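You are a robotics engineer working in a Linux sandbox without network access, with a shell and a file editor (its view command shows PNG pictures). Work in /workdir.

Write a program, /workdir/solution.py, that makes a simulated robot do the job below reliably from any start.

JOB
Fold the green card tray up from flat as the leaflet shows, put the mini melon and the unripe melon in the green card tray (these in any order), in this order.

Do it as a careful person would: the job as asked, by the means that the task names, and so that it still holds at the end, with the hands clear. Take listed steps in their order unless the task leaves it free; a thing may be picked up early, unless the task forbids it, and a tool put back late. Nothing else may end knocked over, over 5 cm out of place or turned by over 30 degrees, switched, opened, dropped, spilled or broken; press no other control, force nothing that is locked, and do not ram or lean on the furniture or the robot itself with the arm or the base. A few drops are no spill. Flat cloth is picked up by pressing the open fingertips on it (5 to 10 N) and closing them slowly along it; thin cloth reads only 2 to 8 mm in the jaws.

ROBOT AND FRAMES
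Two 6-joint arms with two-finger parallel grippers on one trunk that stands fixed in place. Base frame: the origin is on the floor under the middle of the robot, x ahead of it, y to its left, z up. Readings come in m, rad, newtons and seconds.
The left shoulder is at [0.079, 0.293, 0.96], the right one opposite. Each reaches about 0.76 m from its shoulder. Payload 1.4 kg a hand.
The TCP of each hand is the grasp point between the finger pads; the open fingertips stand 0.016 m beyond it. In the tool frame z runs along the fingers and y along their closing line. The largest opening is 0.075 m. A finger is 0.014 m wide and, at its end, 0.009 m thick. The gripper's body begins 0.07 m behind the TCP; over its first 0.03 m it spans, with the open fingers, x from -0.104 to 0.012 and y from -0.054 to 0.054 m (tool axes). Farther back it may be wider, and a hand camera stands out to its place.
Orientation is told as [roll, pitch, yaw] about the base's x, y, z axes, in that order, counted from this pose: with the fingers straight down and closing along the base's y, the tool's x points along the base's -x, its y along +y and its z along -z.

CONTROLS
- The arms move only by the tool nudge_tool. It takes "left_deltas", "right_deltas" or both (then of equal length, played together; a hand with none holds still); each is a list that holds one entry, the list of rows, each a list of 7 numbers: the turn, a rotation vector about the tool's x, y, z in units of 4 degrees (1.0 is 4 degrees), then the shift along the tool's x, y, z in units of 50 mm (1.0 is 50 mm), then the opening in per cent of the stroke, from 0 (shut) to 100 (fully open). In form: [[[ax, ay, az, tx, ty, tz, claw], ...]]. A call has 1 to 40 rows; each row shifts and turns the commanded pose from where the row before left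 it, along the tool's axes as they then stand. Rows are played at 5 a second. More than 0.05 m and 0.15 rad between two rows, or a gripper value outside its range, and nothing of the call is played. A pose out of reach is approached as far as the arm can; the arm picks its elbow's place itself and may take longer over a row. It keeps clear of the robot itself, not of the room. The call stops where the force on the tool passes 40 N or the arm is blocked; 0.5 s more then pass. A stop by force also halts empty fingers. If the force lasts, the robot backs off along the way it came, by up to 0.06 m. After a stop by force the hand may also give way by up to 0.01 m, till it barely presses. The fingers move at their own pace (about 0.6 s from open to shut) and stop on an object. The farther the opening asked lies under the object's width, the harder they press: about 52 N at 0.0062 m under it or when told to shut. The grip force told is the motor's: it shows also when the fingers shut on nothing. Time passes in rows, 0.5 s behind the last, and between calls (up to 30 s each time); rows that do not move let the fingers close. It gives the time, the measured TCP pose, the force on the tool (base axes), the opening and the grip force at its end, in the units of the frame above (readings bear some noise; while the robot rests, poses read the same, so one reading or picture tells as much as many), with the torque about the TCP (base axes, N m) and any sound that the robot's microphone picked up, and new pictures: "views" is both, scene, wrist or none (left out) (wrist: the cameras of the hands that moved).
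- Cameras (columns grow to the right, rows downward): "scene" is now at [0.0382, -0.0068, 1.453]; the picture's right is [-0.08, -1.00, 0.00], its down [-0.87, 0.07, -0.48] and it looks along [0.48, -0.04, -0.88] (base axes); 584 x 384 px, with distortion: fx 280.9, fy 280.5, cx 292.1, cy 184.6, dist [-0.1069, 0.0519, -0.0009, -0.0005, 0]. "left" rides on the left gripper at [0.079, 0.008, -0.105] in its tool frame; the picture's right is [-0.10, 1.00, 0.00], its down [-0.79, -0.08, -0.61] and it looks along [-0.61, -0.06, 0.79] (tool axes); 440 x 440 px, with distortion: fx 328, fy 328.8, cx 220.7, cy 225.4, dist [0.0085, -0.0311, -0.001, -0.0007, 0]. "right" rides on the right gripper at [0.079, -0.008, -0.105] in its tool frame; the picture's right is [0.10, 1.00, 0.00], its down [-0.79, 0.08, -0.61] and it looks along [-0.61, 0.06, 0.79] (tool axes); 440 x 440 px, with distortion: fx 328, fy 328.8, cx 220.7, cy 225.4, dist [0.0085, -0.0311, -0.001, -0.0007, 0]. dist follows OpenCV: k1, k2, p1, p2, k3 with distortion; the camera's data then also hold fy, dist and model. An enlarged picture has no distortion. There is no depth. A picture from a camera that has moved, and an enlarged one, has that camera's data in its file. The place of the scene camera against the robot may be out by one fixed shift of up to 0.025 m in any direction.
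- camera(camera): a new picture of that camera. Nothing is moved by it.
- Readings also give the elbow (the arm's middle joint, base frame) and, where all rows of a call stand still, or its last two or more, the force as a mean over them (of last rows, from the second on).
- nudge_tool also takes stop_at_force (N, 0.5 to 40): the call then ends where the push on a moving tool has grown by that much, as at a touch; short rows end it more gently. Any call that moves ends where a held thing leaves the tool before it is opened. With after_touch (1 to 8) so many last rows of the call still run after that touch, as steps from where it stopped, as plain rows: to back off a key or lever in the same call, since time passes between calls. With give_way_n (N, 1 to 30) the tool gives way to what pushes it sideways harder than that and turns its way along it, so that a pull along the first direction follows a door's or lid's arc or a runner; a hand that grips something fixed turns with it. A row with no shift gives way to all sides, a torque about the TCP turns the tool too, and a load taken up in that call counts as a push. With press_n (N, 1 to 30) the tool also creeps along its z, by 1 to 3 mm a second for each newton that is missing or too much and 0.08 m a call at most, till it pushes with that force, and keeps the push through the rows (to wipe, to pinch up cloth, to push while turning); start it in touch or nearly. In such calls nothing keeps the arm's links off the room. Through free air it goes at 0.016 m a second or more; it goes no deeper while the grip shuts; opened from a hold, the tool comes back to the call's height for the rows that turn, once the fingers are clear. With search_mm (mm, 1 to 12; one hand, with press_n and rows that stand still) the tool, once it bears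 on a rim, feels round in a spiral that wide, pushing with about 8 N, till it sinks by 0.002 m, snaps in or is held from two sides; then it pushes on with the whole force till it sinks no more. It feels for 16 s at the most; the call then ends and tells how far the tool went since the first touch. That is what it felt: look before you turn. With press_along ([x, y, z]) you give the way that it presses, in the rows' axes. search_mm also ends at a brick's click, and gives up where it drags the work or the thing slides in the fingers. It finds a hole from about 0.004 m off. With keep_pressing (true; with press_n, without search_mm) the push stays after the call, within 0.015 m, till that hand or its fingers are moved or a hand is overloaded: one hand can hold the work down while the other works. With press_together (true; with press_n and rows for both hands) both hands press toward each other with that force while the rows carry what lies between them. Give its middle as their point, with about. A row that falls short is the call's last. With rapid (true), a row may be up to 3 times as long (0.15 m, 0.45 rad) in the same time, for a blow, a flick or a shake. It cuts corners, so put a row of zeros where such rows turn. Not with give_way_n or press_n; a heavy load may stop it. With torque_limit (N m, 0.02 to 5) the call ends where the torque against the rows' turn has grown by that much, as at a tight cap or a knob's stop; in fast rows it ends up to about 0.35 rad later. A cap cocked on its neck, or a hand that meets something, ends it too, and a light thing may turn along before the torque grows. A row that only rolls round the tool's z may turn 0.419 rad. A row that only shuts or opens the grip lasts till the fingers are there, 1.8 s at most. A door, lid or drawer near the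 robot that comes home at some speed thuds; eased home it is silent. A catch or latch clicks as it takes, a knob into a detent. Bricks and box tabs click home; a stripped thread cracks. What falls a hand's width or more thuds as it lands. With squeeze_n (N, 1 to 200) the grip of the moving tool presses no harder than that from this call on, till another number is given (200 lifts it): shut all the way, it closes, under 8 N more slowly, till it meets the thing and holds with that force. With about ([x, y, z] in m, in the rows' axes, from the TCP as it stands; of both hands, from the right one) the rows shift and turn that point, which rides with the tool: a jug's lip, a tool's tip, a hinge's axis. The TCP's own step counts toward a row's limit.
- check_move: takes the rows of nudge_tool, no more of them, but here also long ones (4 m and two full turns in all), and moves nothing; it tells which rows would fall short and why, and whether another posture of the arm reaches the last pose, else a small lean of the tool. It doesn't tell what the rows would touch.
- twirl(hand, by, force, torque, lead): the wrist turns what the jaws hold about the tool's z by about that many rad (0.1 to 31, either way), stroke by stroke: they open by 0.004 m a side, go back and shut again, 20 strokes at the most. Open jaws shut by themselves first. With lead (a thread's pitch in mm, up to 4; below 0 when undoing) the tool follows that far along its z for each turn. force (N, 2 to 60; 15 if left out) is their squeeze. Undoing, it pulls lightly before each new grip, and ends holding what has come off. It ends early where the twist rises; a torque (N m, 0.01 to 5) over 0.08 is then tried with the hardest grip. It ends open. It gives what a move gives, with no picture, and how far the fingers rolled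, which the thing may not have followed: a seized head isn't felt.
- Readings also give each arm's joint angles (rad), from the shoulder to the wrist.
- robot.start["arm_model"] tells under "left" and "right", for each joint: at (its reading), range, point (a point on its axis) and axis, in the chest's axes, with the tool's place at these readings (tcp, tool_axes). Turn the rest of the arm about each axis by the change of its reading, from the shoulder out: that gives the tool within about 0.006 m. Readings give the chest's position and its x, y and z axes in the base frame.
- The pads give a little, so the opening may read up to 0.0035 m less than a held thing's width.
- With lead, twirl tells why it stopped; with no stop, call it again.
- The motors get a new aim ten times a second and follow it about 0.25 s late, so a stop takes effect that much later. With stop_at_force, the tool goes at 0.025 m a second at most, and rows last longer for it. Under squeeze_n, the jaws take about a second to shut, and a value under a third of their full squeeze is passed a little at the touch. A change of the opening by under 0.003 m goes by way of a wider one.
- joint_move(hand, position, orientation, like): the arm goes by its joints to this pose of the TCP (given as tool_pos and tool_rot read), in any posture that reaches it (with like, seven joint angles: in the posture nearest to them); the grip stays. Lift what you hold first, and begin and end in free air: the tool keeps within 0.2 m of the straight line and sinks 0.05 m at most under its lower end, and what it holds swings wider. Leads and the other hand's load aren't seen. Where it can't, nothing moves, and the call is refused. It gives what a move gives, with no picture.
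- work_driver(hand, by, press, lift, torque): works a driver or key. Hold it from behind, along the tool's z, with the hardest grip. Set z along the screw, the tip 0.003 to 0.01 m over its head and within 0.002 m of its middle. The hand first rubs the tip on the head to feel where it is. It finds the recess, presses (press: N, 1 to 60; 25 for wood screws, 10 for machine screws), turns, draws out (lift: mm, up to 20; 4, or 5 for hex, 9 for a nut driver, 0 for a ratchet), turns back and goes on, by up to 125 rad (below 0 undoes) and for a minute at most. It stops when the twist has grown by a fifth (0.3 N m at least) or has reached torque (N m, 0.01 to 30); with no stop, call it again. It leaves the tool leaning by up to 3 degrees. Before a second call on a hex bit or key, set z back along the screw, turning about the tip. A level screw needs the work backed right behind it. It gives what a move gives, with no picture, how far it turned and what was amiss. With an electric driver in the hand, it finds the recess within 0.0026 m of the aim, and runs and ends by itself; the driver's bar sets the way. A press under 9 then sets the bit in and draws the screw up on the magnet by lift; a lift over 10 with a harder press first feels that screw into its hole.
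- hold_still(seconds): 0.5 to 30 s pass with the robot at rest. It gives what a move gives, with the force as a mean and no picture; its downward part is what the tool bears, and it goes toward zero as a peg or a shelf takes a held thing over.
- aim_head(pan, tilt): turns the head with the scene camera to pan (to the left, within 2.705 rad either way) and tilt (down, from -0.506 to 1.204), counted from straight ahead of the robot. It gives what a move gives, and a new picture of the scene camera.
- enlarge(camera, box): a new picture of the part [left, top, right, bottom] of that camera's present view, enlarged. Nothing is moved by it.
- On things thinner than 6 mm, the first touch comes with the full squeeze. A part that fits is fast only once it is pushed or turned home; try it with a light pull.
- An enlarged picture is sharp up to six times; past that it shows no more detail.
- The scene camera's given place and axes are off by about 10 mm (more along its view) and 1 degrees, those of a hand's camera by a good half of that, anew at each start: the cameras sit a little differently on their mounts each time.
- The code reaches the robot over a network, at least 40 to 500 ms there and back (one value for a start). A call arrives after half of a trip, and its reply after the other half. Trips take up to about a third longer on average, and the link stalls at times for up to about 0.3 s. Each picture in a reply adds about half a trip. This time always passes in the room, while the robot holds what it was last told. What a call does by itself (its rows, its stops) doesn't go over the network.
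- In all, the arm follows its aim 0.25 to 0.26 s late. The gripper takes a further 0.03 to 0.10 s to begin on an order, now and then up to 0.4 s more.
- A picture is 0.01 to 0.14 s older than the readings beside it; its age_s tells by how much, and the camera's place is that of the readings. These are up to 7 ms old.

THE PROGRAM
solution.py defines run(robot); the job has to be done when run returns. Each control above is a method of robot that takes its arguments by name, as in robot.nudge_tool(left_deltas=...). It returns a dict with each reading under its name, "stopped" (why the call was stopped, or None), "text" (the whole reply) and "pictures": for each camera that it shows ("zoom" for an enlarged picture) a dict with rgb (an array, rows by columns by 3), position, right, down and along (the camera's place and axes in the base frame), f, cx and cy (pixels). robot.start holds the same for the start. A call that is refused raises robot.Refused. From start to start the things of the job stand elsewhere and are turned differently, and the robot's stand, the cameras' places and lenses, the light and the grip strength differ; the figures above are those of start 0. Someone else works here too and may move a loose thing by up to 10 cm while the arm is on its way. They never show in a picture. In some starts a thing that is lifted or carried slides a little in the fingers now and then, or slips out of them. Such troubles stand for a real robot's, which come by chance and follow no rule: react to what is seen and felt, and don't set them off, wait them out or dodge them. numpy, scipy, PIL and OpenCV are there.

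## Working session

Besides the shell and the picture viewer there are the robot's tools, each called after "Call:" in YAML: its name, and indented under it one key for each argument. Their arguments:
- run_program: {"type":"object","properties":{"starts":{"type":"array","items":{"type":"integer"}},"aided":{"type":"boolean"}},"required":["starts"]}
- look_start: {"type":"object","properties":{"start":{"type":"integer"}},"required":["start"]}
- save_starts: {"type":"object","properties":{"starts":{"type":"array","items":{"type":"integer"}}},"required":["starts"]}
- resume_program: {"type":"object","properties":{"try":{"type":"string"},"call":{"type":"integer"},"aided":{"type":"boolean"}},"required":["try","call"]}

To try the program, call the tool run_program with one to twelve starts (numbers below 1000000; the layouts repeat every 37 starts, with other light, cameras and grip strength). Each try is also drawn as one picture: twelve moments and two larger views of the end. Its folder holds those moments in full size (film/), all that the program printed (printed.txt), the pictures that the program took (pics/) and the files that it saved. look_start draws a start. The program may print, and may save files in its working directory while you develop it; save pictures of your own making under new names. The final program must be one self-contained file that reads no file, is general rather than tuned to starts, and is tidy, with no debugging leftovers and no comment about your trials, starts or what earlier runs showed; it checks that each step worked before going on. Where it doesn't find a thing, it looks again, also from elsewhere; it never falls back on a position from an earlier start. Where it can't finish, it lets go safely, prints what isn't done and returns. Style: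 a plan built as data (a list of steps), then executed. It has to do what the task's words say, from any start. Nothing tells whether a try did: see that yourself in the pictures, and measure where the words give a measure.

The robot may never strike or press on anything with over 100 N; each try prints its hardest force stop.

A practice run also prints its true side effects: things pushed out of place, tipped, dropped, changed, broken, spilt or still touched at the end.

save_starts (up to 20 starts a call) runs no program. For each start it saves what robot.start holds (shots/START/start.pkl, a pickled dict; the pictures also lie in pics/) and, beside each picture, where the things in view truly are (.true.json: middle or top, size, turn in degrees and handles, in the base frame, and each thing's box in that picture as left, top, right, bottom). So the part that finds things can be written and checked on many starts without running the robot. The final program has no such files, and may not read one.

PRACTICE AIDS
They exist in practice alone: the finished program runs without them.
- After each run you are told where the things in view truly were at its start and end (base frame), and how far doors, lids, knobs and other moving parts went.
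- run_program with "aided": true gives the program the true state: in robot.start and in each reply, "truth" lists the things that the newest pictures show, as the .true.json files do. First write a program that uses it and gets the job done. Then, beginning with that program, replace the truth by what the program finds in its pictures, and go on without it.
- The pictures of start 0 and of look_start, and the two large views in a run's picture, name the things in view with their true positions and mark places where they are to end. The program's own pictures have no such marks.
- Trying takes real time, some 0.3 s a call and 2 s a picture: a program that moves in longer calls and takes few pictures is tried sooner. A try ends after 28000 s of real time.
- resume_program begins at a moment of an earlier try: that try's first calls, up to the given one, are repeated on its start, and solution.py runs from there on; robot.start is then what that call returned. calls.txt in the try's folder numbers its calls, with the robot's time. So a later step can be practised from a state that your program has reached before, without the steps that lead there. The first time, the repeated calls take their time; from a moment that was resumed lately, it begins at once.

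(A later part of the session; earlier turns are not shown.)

```bash
cd /workdir && wc -l src/*.py dev.py && cat mk.sh && cat dev.py && cat src/a_arm.py
```

```text
   227 src/a_arm.py
    99 src/b_tray.py
   101 src/c_rig.py
   445 src/d_plan.py
   471 src/e_see.py
   594 src/f_steps.py
   132 src/g_run.py
   112 dev.py
  2181 total
#!/bin/bash
cd /workdir; cat src/*.py "$@" > solution.py; python3 -m py_compile solution.py
import pickle, time
np.set_printoptions(precision=3, suppress=True, linewidth=170)
_print = print
def print(*a):
    if __name__ == 'mock': return _print(*a)
    with open('trace.txt', 'a') as f: _print(*a, file=f)
def truth_of(reply): return {t['name'].replace('green card tray ', ''): t for t in reply.get('truth', [])}
def tray_from_truth(T, old=None):
    if 'green card tray' in T:
        t = T['green card tray']; y = np.radians(t['yaw'])
        if old is not None: y = old.yaw + (y - old.yaw + np.pi/2) % np.pi - np.pi/2
        else: y = y if np.sin(y) < 0 else y - np.pi
        tray = Tray(t['centre'][0], t['centre'][1], y)
    else: tray = Tray(old.x, old.y, old.yaw)
    if old is not None: tray.angles = dict(old.angles)
    tops = {}
    for n, t in T.items():
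        if 'pivot' not in t: continue
        u, v, _ = tray.local(np.array(t['pivot'])); e, s, a = int(np.sign(u)), int(np.sign(v)), np.radians(t['now'])
        if 'ear' in n: tray.angles['ear', e, s] = a
        elif 'outer' in n: tray.angles['outer', e] = a
        elif 'top' in n or 'inner' in n: tops.setdefault(e, []).append(a)
        else: tray.angles['wall', s] = a
        if 'top' in n: TOPS[e] = f'(t{t["now"]:.0f})'
    for e, a in tops.items(): tray.angles['inner', e] = 2*np.mean(a)
    return tray
def leaflet_from_truth(t):
    y = np.radians(t['yaw']); back = heading(y + np.pi/2); c = np.array([*t['centre'][:2], TABLE])
    if back @ c < 0: back = -back
    return Leaflet(c - back*0.0965, back)
def fmt(tray):
    A = {k: int(round(np.degrees(a))) for k, a in tray.angles.items()}
    return (f"({tray.x:.3f},{tray.y:.3f},{np.degrees(tray.yaw):.0f}) W{A['wall',-1]},{A['wall',1]} " +
            ' '.join(f"[{e:+d} E{A['ear',e,-1]},{A['ear',e,1]} O{A['outer',e]} I{A['inner',e]}{TOPS.get(e,'')}]" for e in SIDES if any(abs(a) > 1 for k, a in A.items() if k[0] != 'wall' and k[1] == e)))
TOPS = {}
CALLS = [0]; PICS = [0]; TRUE = {'tray': None, 'things': {}}; OVERRIDE = False
def keep(*item):
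    if __name__ != 'mock':
        with open(f'log{CALLS[0]//250:02}.pkl', 'ab') as f: pickle.dump(item, f)
_call = Rig.call
def call(self, control, **k):
    CALLS[0] += 1
    t0 = self.reply['clock']; r = _call(self, control, **k)
    rows = max([len(v[0]) for n, v in k.items() if n.endswith('_deltas')], default=0)
    if rows and not r['stopped'] and r['clock'] - t0 < rows*.2 + .45: print(f"   SHORT call {CALLS[0]} {r['clock']-t0:.1f}s for {rows} rows")
    picture = None
    if control in ('camera', 'enlarge'):
        PICS[0] += 1; picture = dict(next(iter(r['pictures'].values())) if control == 'x' else r['pictures']['zoom' if control == 'enlarge' else k['camera']])
        picture['rgb'] = cv2.imencode('.png', picture['rgb'])[1].tobytes()
        if T := truth_of(r):
            TRUE['things'].update(T)
            if TRUE['tray'] or 'green card tray' in T: TRUE['tray'] = tray_from_truth(T, TRUE['tray'])
    keep('call', CALLS[0], control, k, {n: v for n, v in r.items() if n not in ('pictures', 'arm_model', 'text') and (picture or n != 'truth')}, picture)
    if r['heard']: print('   HEARD', r['heard'])
    if r['stopped']: print(f'   STOP #{CALLS[0]}', r['stopped'][:90])
    return r
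Rig.call = call
def off(a, b):
    d = np.degrees(a.numbers() - b.numbers()); names = ['W-', 'W+', 'E--', 'E-+', 'E+-', 'E++', 'O-', 'O+', 'I-', 'I+']
    return f"{a.distance_to(b)*1e3:.0f}mm " + ' '.join(f'{n}{x:+.0f}' for n, x in zip(names, d[3:]) if abs(x) > (8 if n[0] == 'I' else 3.5))
class DevEyes(Eyes):
    def scene(self, around=None):
        self.taken.append(Eyes.scene(self, around)); return self.taken[-1]
    def hand(self, arm):
        self.taken.append(Eyes.hand(self, arm)); return self.taken[-1]
    def calibrate(self, arms, hands):
        seen = Eyes.calibrate(self, arms, hands); true = TRUE['tray']
        if seen: print('survey', fmt(seen.tray), f'share {seen.share:.2f}', true and off(seen.tray, true), 'scene', (seen.views[0].error*1e3).round(), 'mounts', {a[0]: (m*1e3).round().tolist() for a, m in self.mounts.items()})
        keep('calibrate', CALLS[0], self.scene_error)
        return seen
    def sight(self, tray, arms, creases, search):
        self.taken = []; first = CALLS[0] + 1; before = [self.hand_error(a) for a in arms]
        seen = Eyes.sight(self, tray, arms, creases, search); true = TRUE['tray']
        keep('sight', first, CALLS[0], tray.numbers(), arms, creases, search, self.scene_error, self.mounts, seen.tray.numbers(), [v.error for v in seen.views], seen.share, true and true.numbers())
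        self.remark = f"s{seen.share:.2f}{'W' * (len(self.taken) > len(arms) + 1)} d{((seen.views[1].error[:3] - before[0])*1e3).round()}"
        if true: self.remark += ' off ' + off(seen.tray, true)
        return seen
class DevJob(Job):
    def __init__(self, robot):
        Job.__init__(self, robot); self.eyes = DevEyes(self.rig); self.eyes.taken = []
        keep('start', {**{k: v for k, v in robot.start.items() if k != 'pictures'}}, self.eyes.casts)
        if T := truth_of(robot.start): TRUE['things'].update(T); TRUE['tray'] = tray_from_truth(T) if 'green card tray' in T else None
    def survey(self):
        Job.survey(self); T = TRUE['things']
        print('leaflet', self.leaflet.foot[:2], round(np.degrees(np.arctan2(*self.leaflet.back[1::-1]))), 'leaflet' in T and (leaflet_from_truth(T['leaflet']).foot - self.leaflet.foot)[:2])
    def note_melons(self, views):
        seen = Job.note_melons(self, views); T = TRUE['things']; keep('melons', CALLS[0], len(views), {n: (self.melons[n].centre, self.melons[n].yaw) for n in seen})
        print('   melons', *(f"{n[0]} {self.melons[n].centre}" + (f" off {((self.melons[n].centre - T[n]['centre'])*1e3).round()} {(np.degrees(self.melons[n].yaw) - T[n]['yaw'] + 90) % 180 - 90:.0f}" if n in T else '') for n in sorted(seen)))
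        return seen
    def begin(self, step): print(f"== #{CALLS[0]} {self.rig.reply['clock']:.0f}s {step.name}")
    def look(self, arms, creases=(), search=False):
        try: return Job.look(self, arms, creases, search)
        finally: print(f"   {'SEE' if creases or search else 'aim'} {arms[0][0]}", fmt(self.tray) if creases or search else '', getattr(self.eyes, 'remark', ''))
    def drag(self, goal):
        print(f'== #{CALLS[0]} drag to', fmt(goal)[:19]); Job.drag(self, goal)
    def swing(self, pivot, spin):
        print(f'== #{CALLS[0]} drag SWING', pivot, fmt(self.tray.swung(pivot, spin))[:19]); Job.swing(self, pivot, spin)
    def note(self, tag, arm):
        rig, tray = self.rig, self.tray
        f = np.array(rig.reply[arm + '_wrist_force']); p = rig.pose(arm)
        s = f"   {tag} {arm[0]} {(tray.local(p.tip)*1e3).round()} F{np.array([f@tray.way(1,0), f@tray.way(0,1), f[2]]).round()} w{p.opening*1e3:.1f}"
        if TRUE['tray'] and __name__ != 'mock' and tag.split()[0] in ('pushed', 'pinched', 'lifted', 'pressed'): rig.call('camera', camera=arm); s += ' ' + (fmt(TRUE['tray']) if tag[:3] not in ('pin', 'pre') else ' '.join(f"O{TRUE['tray'].degrees('outer', e):.1f} I{TRUE['tray'].degrees('inner', e):.1f}{TOPS.get(e)}" for e in [int(np.sign(tray.local(p.tip)[0]))]))
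        print(s)
    def get_set(self, step):
        p = Job.get_set(self, step); T = self.tray; R = p.R
        print(f"   hold {(T.local(self.rig.pose(self.holder).tip)[:2]*1e3).round()} posture {p.arm[0]} at {(T.local(p.path[0].point + p.shift)*1e3).round()} z({R[:,2]@T.way(1,0):.2f},{R[:,2]@T.way(0,1):.2f}) x{np.degrees(np.arctan2(R[:,0]@T.way(0,1),R[:,0]@T.way(1,0))):.0f}")
        return p
    def plan_grasp(self, name, arms, like=None):
        p = Job.plan_grasp(self, name, arms, like); m = self.melons[name]
        if p: print(f"   grasp {p.arm[0]} short {p.path[-1].short*1e3:.0f} tilt {np.degrees(np.arccos(-p.R[2,2])):.0f} slope {np.degrees(np.arcsin(abs(p.R[2,1]))):.0f} skew {np.degrees(np.arcsin(abs(p.R[:,1]@heading(m.yaw)))):.0f}")
        return p
JOB = DevJob
"""Folds a roll-end card tray up from its flat blank and puts two melons into it."""
from collections import Counter
from contextlib import suppress
from dataclasses import dataclass, field, replace
from functools import partial
from itertools import islice, product
from typing import Callable

import cv2
import numpy as np
from scipy.optimize import least_squares
from scipy.spatial.transform import Rotation

# ------------------------------------------------------------------ geometry
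# Vectors lie along an array's last axis, so most functions here take one item or many.

UP = np.array([0.0, 0.0, 1.0])
TOOL_DOWN = np.diag([-1.0, 1.0, -1.0])
TABLE = 0.740


class StepFailed(Exception):
    """A step could not be carried out."""


def each(values):
    """Numbers, made ready to scale as many vectors."""
    return np.asarray(values)[..., None]


def dot(a, b):
    return (a * b).sum(-1)


def length(v):
    return np.linalg.norm(v, axis=-1)


def unit(v):
    return v / each(length(v))


def turn(vector):
    """Rotation matrix of a rotation vector."""
    return cv2.Rodrigues(np.asarray(vector, float))[0]


def turn_vector(matrix):
    return Rotation.from_matrix(matrix).as_rotvec()


def heading(angle):
    return np.stack([np.cos(angle), np.sin(angle), np.zeros_like(angle)], -1)


def axes(z, x):
    """Tool axes with the fingers along z and the camera's side as near to x as can be."""
    z = unit(z)
    x = unit(x - z * each(dot(x, z)))
    return np.stack([x, np.cross(z, x), z], -1)


# ------------------------------------------------------------------ the arms

ARMS = ("left", "right")
OTHER = {"left": "right", "right": "left"}
MIRROR = {"left": -1, "right": 1}
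ARM_BASE = {"left": np.array([0.06, 0.3, 0.96]), "right": np.array([0.06, -0.3, 0.96])}
SHOULDER, UPPER_ARM, FOREARM, WRIST, ELBOW_BEND = 0.02, 0.264, 0.2523, 0.0741, 0.24
WRIST_TO_TCP = np.array([0.0441, 0.0, 0.1662])
JOINT_LOW = np.array([-2.583, -1.536, ELBOW_BEND + 0.1, -1.536, 0.035, -2.01])
JOINT_HIGH = np.array([3.019, 2.059, 3.054, 1.536, 3.107, 2.01])
JOINT_STIFFNESS = np.array([200.0, 200.0, 200.0, 20.0, 20.0, 20.0])
FINGERTIP = np.array([0.0, 0.0, 0.016])
FINGER_WIDTH, FINGER_THICKNESS, FULL_OPENING = 0.014, 0.009, 0.075


@dataclass
class Pose:
    """Place and axes of a hand's TCP, and the opening of its jaws."""
    p: np.ndarray
    R: np.ndarray
    opening: float = 0.0

    def shifted(self, by):
        return Pose(self.p + by, self.R, self.opening)

    def opened(self, opening):
        return Pose(self.p, self.R, opening)

    @property
    def tip(self):
        return self.p + self.R @ FINGERTIP


def joints_for(arm, pose):
    """The six joint angles that give a pose; not numbers where it is too far."""
    wrist = pose.p - pose.R @ WRIST_TO_TCP - ARM_BASE[arm]
    swing = np.arctan2(wrist[..., 1], wrist[..., 0])
    out, z = heading(swing), pose.R[..., 2]
    yaw = np.arcsin(np.clip(dot(z, heading(swing + np.pi / 2)), -1, 1))
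    pitch = np.arctan2(dot(z, out), z[..., 2]) % (2 * np.pi)
    ahead = dot(wrist, out) - SHOULDER - WRIST * np.sin(pitch)
    above = wrist[..., 2] - WRIST * np.cos(pitch)
    cosine = (ahead ** 2 + above ** 2 - UPPER_ARM ** 2 - FOREARM ** 2) / (2 * UPPER_ARM * FOREARM)
    elbow = np.arccos(np.where(np.abs(cosine) <= 1, cosine, np.nan))
    shoulder = np.arctan2(ahead, above) - np.arctan2(FOREARM * np.sin(elbow), UPPER_ARM + FOREARM * cosine)
    unrolled = out * each(np.cos(pitch)) - UP * each(np.sin(pitch))
    roll = np.arctan2(-dot(unrolled, pose.R[..., 1]), dot(unrolled, pose.R[..., 0]))
    m = MIRROR[arm]
    return np.stack([m * swing, shoulder, elbow + ELBOW_BEND, pitch - shoulder - elbow - ELBOW_BEND,
                     np.pi / 2 - m * yaw, m * roll], -1)


def joint_room(q):
    """How far the nearest joint is from the end of its range."""
    return np.nan_to_num(np.minimum(q - JOINT_LOW, JOINT_HIGH - q).min(-1), nan=-1.0)


def spare_reach(q):
    """About how much farther the arm could stretch."""
    return 0.0645 * ((q[..., 2] - ELBOW_BEND) ** 2 - (JOINT_LOW[2] - ELBOW_BEND) ** 2)


def chain(arm, q, opening=0.0):
    """The pose at these joint angles, with a point on each joint's axis and the axes."""
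    m, q = MIRROR[arm], np.moveaxis(q, -1, 0)
    out, side = heading(m * q[0]), heading(m * q[0] + np.pi / 2)

    def link(angle):
        return out * each(np.sin(angle)) + UP * each(np.cos(angle))

    pitch, yaw, roll = q[1] + q[2] + q[3], each(m * (np.pi / 2 - q[4])), each(m * q[5])
    shoulder = ARM_BASE[arm] + SHOULDER * out
    elbow = shoulder + UPPER_ARM * link(q[1])
    wrist = elbow + FOREARM * link(q[1] + q[2] - ELBOW_BEND)
    centre = wrist + WRIST * link(pitch)
    unrolled, z = link(pitch + np.pi / 2), link(pitch) * np.cos(yaw) + side * np.sin(yaw)
    R = axes(z, unrolled * np.cos(roll) + np.cross(z, unrolled) * np.sin(roll))
    return (Pose(centre + R @ WRIST_TO_TCP, R, opening),
            np.stack([shoulder - SHOULDER * out, shoulder, elbow, wrist, centre, centre]),
            np.stack([m * np.cross(out, side), side, side, side, m * unrolled, m * z]))


def pushing_joints(arm, pose, force):
    """The aim under which the soft joints hold this pose and push with the fingertips."""
    q = joints_for(arm, pose)
    _, points, directions = chain(arm, q)
    return q + np.moveaxis(dot(directions, np.cross(pose.tip - points, force)), 0, -1) / JOINT_STIFFNESS


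def pushing(arm, pose, force):
    q = pushing_joints(arm, pose, force)
    return pose if np.isnan(q).any() else chain(arm, q, pose.opening)[0]


def raised(arm, q, height):
    """Joint angles on the way up till the fingertips are this high: straight up, else by the shoulder alone."""
    way, pose = [q], chain(arm, q)[0]
    while pose.tip[2] < height and len(way) < 12:
        q = joints_for(arm, pose.shifted(UP * 0.025))
        way.append(q if joint_room(q) > 0.05 else way[-1] - [0, 0.05, 0, 0, 0, 0])
        pose = chain(arm, way[-1])[0]
    return way


def joint_way(corners):
    """Joint angles in small steps along straight lines between the corners."""
    way = [corners[0]]
    for a, b in zip(corners, corners[1:]):
        count = int(np.ceil(np.abs((b - a) / [0.08, 0.08, 0.1, 0.12, 0.12, 0.13]).max()))
        way += [a + (b - a) * (k + 1) / count for k in range(count)]
    return np.array(way)


def ball_row(start, end, radius, count):
    centres = np.linspace(start, end, count, axis=-2)
    return np.concatenate([centres, np.full_like(centres[..., :1], radius)], -1)


FINGER_BALLS = np.vstack([ball_row((0, 0.0045, 0.010), (0, 0.0045, -0.012), 0.007, 3),
                          ball_row((-0.008, 0.0085, -0.025), (-0.008, 0.0135, -0.06), 0.014, 3),
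                          ball_row((-0.02, 0.0075, -0.018), (-0.09, 0.0135, -0.06), 0.012, 5)])
HAND_BALLS = np.vstack([FINGER_BALLS, FINGER_BALLS * [1, -1, 1, 1],
                        *(ball_row((-0.089, y, -0.085), (-0.003, y, -0.085), 0.017, 5) for y in (-0.039, 0, 0.039)),
                        ball_row((0.02, 0, -0.1), (0.06, 0, -0.105), 0.008, 4), [[0.083, 0, -0.11, 0.02]],
                        ball_row((-0.044, 0, -0.11), (-0.044, 0, -0.166), 0.036, 3)])
FINGERS_END, HAND_END = 2 * len(FINGER_BALLS), len(HAND_BALLS)
BALL_SIDES = np.sign(HAND_BALLS[:, 1]) * (np.arange(HAND_END) < FINGERS_END)


def arm_balls(arm, q, opening):
    """Balls (x, y, z, radius) that fill the arm: first the fingers, then the hand's body and the links."""
    pose, (_, shoulder, elbow, wrist, centre, _), directions = chain(arm, q)
    local = HAND_BALLS[:, :3] + each(each(opening) * BALL_SIDES) * [0, 0.5, 0]
    hand = pose.p[..., None, :] + local @ np.swapaxes(pose.R, -1, -2)
    along = unit(wrist - elbow)
    knee = elbow + 0.06 * (along * np.sin(ELBOW_BEND) + np.cross(along, directions[1]) * np.cos(ELBOW_BEND))
    return np.concatenate([np.concatenate([hand, np.ones_like(hand[..., :1]) * HAND_BALLS[:, 3:]], -1),
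                           ball_row(centre, centre - 0.072 * MIRROR[arm] * directions[4], 0.036, 3),
                           ball_row(centre, wrist, 0.04, 3), ball_row(wrist, knee, 0.04, 8),
                           ball_row(knee, elbow, 0.051, 2), ball_row(elbow, shoulder, 0.04, 7)], -2)


def ball_gaps(a, b):
    """The gap of each ball in a to each in b."""
    square = each(dot(a[..., :3], a[..., :3])) + dot(b[:, :3], b[:, :3]) - 2 * a[..., :3] @ b[:, :3].T
    return np.sqrt(np.maximum(square, 0)) - a[..., 3:] - b[:, 3]


def gap_between(a, b):
    """The least gap of each set of balls in a to the set b."""
    return ball_gaps(a, b).min((-2, -1))


def overhang(R, lead):
    """The angle by which the leading side of the shut fingers hangs over; a card's edge sticks under it."""
    edges = R @ np.array([(x, y, -1) for x in (0, -1) for y in (-0.27, 0.27)]).T
    return np.arctan2(lead @ edges, UP @ edges).max(-1)


def touching(point, R, lead, thickness):
    """The pose in which a fingertip this thick reaches down to a point's height and, along lead, just up to it."""
    below, ahead = (each(np.abs(way @ R[..., :2]) @ [FINGER_WIDTH / 2, thickness / 2]) for way in (UP, lead))
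    return Pose(point - R @ FINGERTIP + UP * below - lead * ahead, R, np.zeros(R.shape[:-2]))
```

```bash
cd /workdir && cat src/b_tray.py src/c_rig.py
```

```text
# ------------------------------------------------------------------ the tray
# Tray axes: u along its length, v across, h up. A side is -1 or +1 along u (an end) or v (a long wall).

CARD = 0.003
SIDES = (-1, 1)
HALF_LENGTH, HALF_WIDTH, EAR_HINGE = 0.1233, 0.069, 0.120
WALL, OUTER, STRIP, INNER = 0.0634, 0.063, 0.0068, 0.0595
EAR_OUTLINE = np.array([(0, 0.0025), (0.062, 0.0025), (0.062, 0.047), (0.039, 0.059), (0, 0.0617)])
KEPT_SHARE = 0.6  # of the angle to which a crease is held for a while
CREASES = ([("wall", s) for s in SIDES] + [("ear", e, s) for e in SIDES for s in SIDES]
           + [(name, e) for name in ("outer", "inner") for e in SIDES])


def rectangle(depth, half_width):
    return np.array([(0, -half_width), (depth, -half_width), (depth, half_width), (0, half_width)])


@dataclass
class Tray:
    """Place of the tray and the angle of each crease; "inner" is the sum of an end wall's two top creases."""
    x: float
    y: float
    yaw: float
    angles: dict = field(default_factory=lambda: dict.fromkeys(CREASES, 0.0))

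    @classmethod
    def of(cls, numbers):
        return cls(*numbers[:3], dict(zip(CREASES, numbers[3:])))

    def numbers(self):
        return np.array([self.x, self.y, self.yaw, *(self.angles[crease] for crease in CREASES)])

    def way(self, u, v, h=0.0):
        c, s = np.cos(self.yaw), np.sin(self.yaw)
        return np.array([c * u - s * v, s * u + c * v, h])

    def at(self, u, v, h=0.0):
        return self.way(u, v, h) + [self.x, self.y, TABLE]

    def local(self, point):
        d = point - self.at(0, 0)
        return np.array([d @ self.way(1, 0), d @ self.way(0, 1), d[2]])

    def folded(self, changes):
        return Tray(self.x, self.y, self.yaw, {**self.angles, **changes})

    def degrees(self, *crease):
        return np.degrees(self.angles[crease])

    def distance_to(self, other):
        """About how far the corners of the floor lie from the other's."""
        return np.hypot(self.x - other.x, self.y - other.y) + 0.12 * abs(self.yaw - other.yaw)

    def toward(self, goal, share):
        here = np.array([self.x, self.y, self.yaw])
        return Tray(*here + share * (np.array([goal.x, goal.y, goal.yaw]) - here), self.angles)

    def swung(self, u, spin):
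        """The tray, turned about a point on its middle line."""
        x, y, _ = self.at(u, 0) - turn(UP * spin) @ self.way(u, 0)
        return Tray(x, y, self.yaw + spin, self.angles)

    def panels(self):
        """For each panel: a point on its hinge, the way away from the hinge, the way along it, and its outline."""
        found = {"floor": (self.at(-HALF_LENGTH, 0, CARD / 2), self.way(1, 0), self.way(0, 1),
                           rectangle(2 * HALF_LENGTH, HALF_WIDTH))}
        for s in SIDES:
            angle = self.angles["wall", s]
            rising, inward = self.way(0, s * np.cos(angle), np.sin(angle)), self.way(0, -s * np.sin(angle), np.cos(angle))
            hinge = self.at(0, s * HALF_WIDTH, CARD / 2)
            found["wall", s] = hinge, rising, self.way(1, 0), rectangle(WALL, EAR_HINGE)
            for e in SIDES:
                angle = self.angles["ear", e, s]
                found["ear", e, s] = (hinge + self.way(e * EAR_HINGE, 0),
                                      self.way(e, 0) * np.cos(angle) + inward * np.sin(angle), rising, EAR_OUTLINE)
        for e in SIDES:
            hinge, angle = self.at(e * HALF_LENGTH, 0, CARD / 2), self.angles["outer", e]
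            for name, depth, half in (("outer", OUTER, 0.0705), ("strip", STRIP, 0.0645), ("inner", INNER, 0.0645)):
                rising = self.way(e * np.cos(angle), 0, np.sin(angle))
                found[name, e] = hinge, rising, self.way(0, 1), rectangle(depth, half)
                hinge, angle = hinge + depth * rising, angle + self.angles["inner", e] / 2
        return found

    def corners(self):
        return np.vstack([hinge + outline @ [rising, along] for hinge, rising, along, outline in self.panels().values()])

    def room_for(self, balls, ignoring=()):
        """Each ball's gap to the nearest panel that is not ignored."""
        gaps = []
        for name, (hinge, rising, along, outline) in self.panels().items():
            if name not in ignoring:
                local = (balls[..., :3] - hinge) @ np.column_stack([rising, along, np.cross(rising, along)])
                gaps.append(length(local - np.clip(local, [*outline.min(0), 0], [*outline.max(0), 0])))
        return np.min(gaps, 0) - balls[..., 3] - CARD / 2


PLACE_FOR_WALLS, PLACE_FOR_ENDS = Tray(0.41, 0.08, np.radians(-55)), Tray(0.42, 0.03, np.radians(-80))  # where the arms work best


# ------------------------------------------------------------------ the robot

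ROW_SHIFT, ROW_TURN, ROWS_A_CALL = 0.045, 0.135, 40


def numbers(values):
    return [float(value) for value in values]


class Rig:
    """The robot, its newest readings, and the pose that each hand was last told."""

    def __init__(self, robot):
        self.robot, self.reply, self.clicks = robot, robot.start, 0
        self.told = {arm: self.pose(arm) for arm in ARMS}
        self.unsure = set(ARMS)

    def pose(self, arm):
        R = Rotation.from_euler("xyz", self.reply[arm + "_tool_rot"]).as_matrix() @ TOOL_DOWN
        return Pose(np.array(self.reply[arm + "_tool_pos"]), R, self.reply[arm + "_gripper_width"])

    def joints(self, arm):
        return np.delete(self.reply[arm + "_joint angles"], 2)

    def load(self, arm):
        """The upward force on a hand."""
        return self.reply[arm + "_wrist_force"][2]

    def balls(self, arm):
        return arm_balls(arm, self.joints(arm), self.pose(arm).opening)

    def all_balls(self):
        return np.vstack([self.balls(arm) for arm in ARMS])

    def call(self, control, **arguments):
        try:
            self.reply = {**self.reply, "stopped": None, "heard": "", **getattr(self.robot, control)(**arguments)}
        except self.robot.Refused as refusal:
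            raise StepFailed(f"{control} was refused: {refusal}") from None
        self.clicks += str(self.reply["heard"]).count("click")
        return self.reply

    def play(self, arm, goals, step=ROW_SHIFT, **options):
        """Takes a hand through the poses in straight lines, and tells whether it was stopped."""
        poses = [self.told[arm]]
        for goal in goals:
            start = poses[-1]
            shift, spin = goal.p - start.p, turn_vector(start.R.T @ goal.R)
            count = int(np.ceil(max(np.linalg.norm(shift) / step, np.linalg.norm(spin) / ROW_TURN, 1)))
            poses += [Pose(start.p + t * shift, start.R @ turn(t * spin), start.opening + t * (goal.opening - start.opening))
                      for t in np.arange(1, count + 1) / count]
        rows = [numbers([*turn_vector(a.R.T @ b.R) / np.radians(4), *a.R.T @ (b.p - a.p) / 0.05,
                         np.clip(100 * b.opening / FULL_OPENING, 0, 100)]) for a, b in zip(poses, poses[1:])]
        for first in range(0, len(rows), ROWS_A_CALL):
            if self.call("nudge_tool", **{arm + "_deltas": [rows[first:first + ROWS_A_CALL]]}, **options)["stopped"]:
                self.told[arm] = self.pose(arm).opened(poses[min(first + ROWS_A_CALL, len(rows))].opening)
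                self.unsure.update(ARMS)
                return True
        self.told[arm] = poses[-1]
        return False

    def move(self, arm, goals, step=ROW_SHIFT, **options):
        """The same, for a way on which nothing should stop the hand."""
        if self.play(arm, goals, step, **options):
            raise StepFailed(f"the {arm} hand was stopped: {self.reply['stopped']}")

    def astray(self, arm):
        """Whether a hand in free air is off its aim, as after rows that the robot left out."""
        pose, told = self.pose(arm), self.told[arm]
        return length(pose.p - told.p) > 0.008 or length(turn_vector(pose.R.T @ told.R)) > 0.05

    def resettle(self, arm):
        """After a stop or a press the robot's own aim for the hand is not known; this sets it anew, in free air."""
        if arm in self.unsure or self.astray(arm):
            self.told[arm] = pose = self.pose(arm).opened(self.told[arm].opening)
            with suppress(StepFailed):
                self.call("joint_move", hand=arm, position=numbers(pose.p), like=self.reply[arm + "_joint angles"],
                          orientation=numbers(Rotation.from_matrix(pose.R @ TOOL_DOWN).as_euler("xyz")))
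                self.unsure.discard(arm)

    def touch_down(self, arm, pose, above):
        """Lowers a hand toward a pose and on, till it bears on something; gives the height of the touch, if any."""
        self.move(arm, [pose.shifted(UP * above)], step=0.01)
        free = min(self.load(arm), 2.5)
        for depth in np.arange(0.008 - above, 0.016, 0.005):
            self.move(arm, [pose.shifted(-UP * depth)], step=0.005)
            if self.load(arm) > free + 4:
                return self.pose(arm).p[2] + 0.25 * (self.pose(arm).p[2] - self.told[arm].p[2] - 0.0015)
        return None

    def bear_down(self, arm, force):
        """A hand that touches presses straight down, by stages so as not to overshoot, and keeps on till it is moved."""
        for stage in (*np.arange(max(self.load(arm), 0) + 9, force - 3, 8), force):
            self.play(arm, [self.told[arm]] * 5, press_n=float(stage), keep_pressing=True, press_along=numbers(-self.told[arm].R[2]))
            self.told[arm] = self.pose(arm).opened(self.told[arm].opening)
        self.unsure.add(arm)

    def wait(self, seconds):
        self.call("hold_still", seconds=seconds)
```

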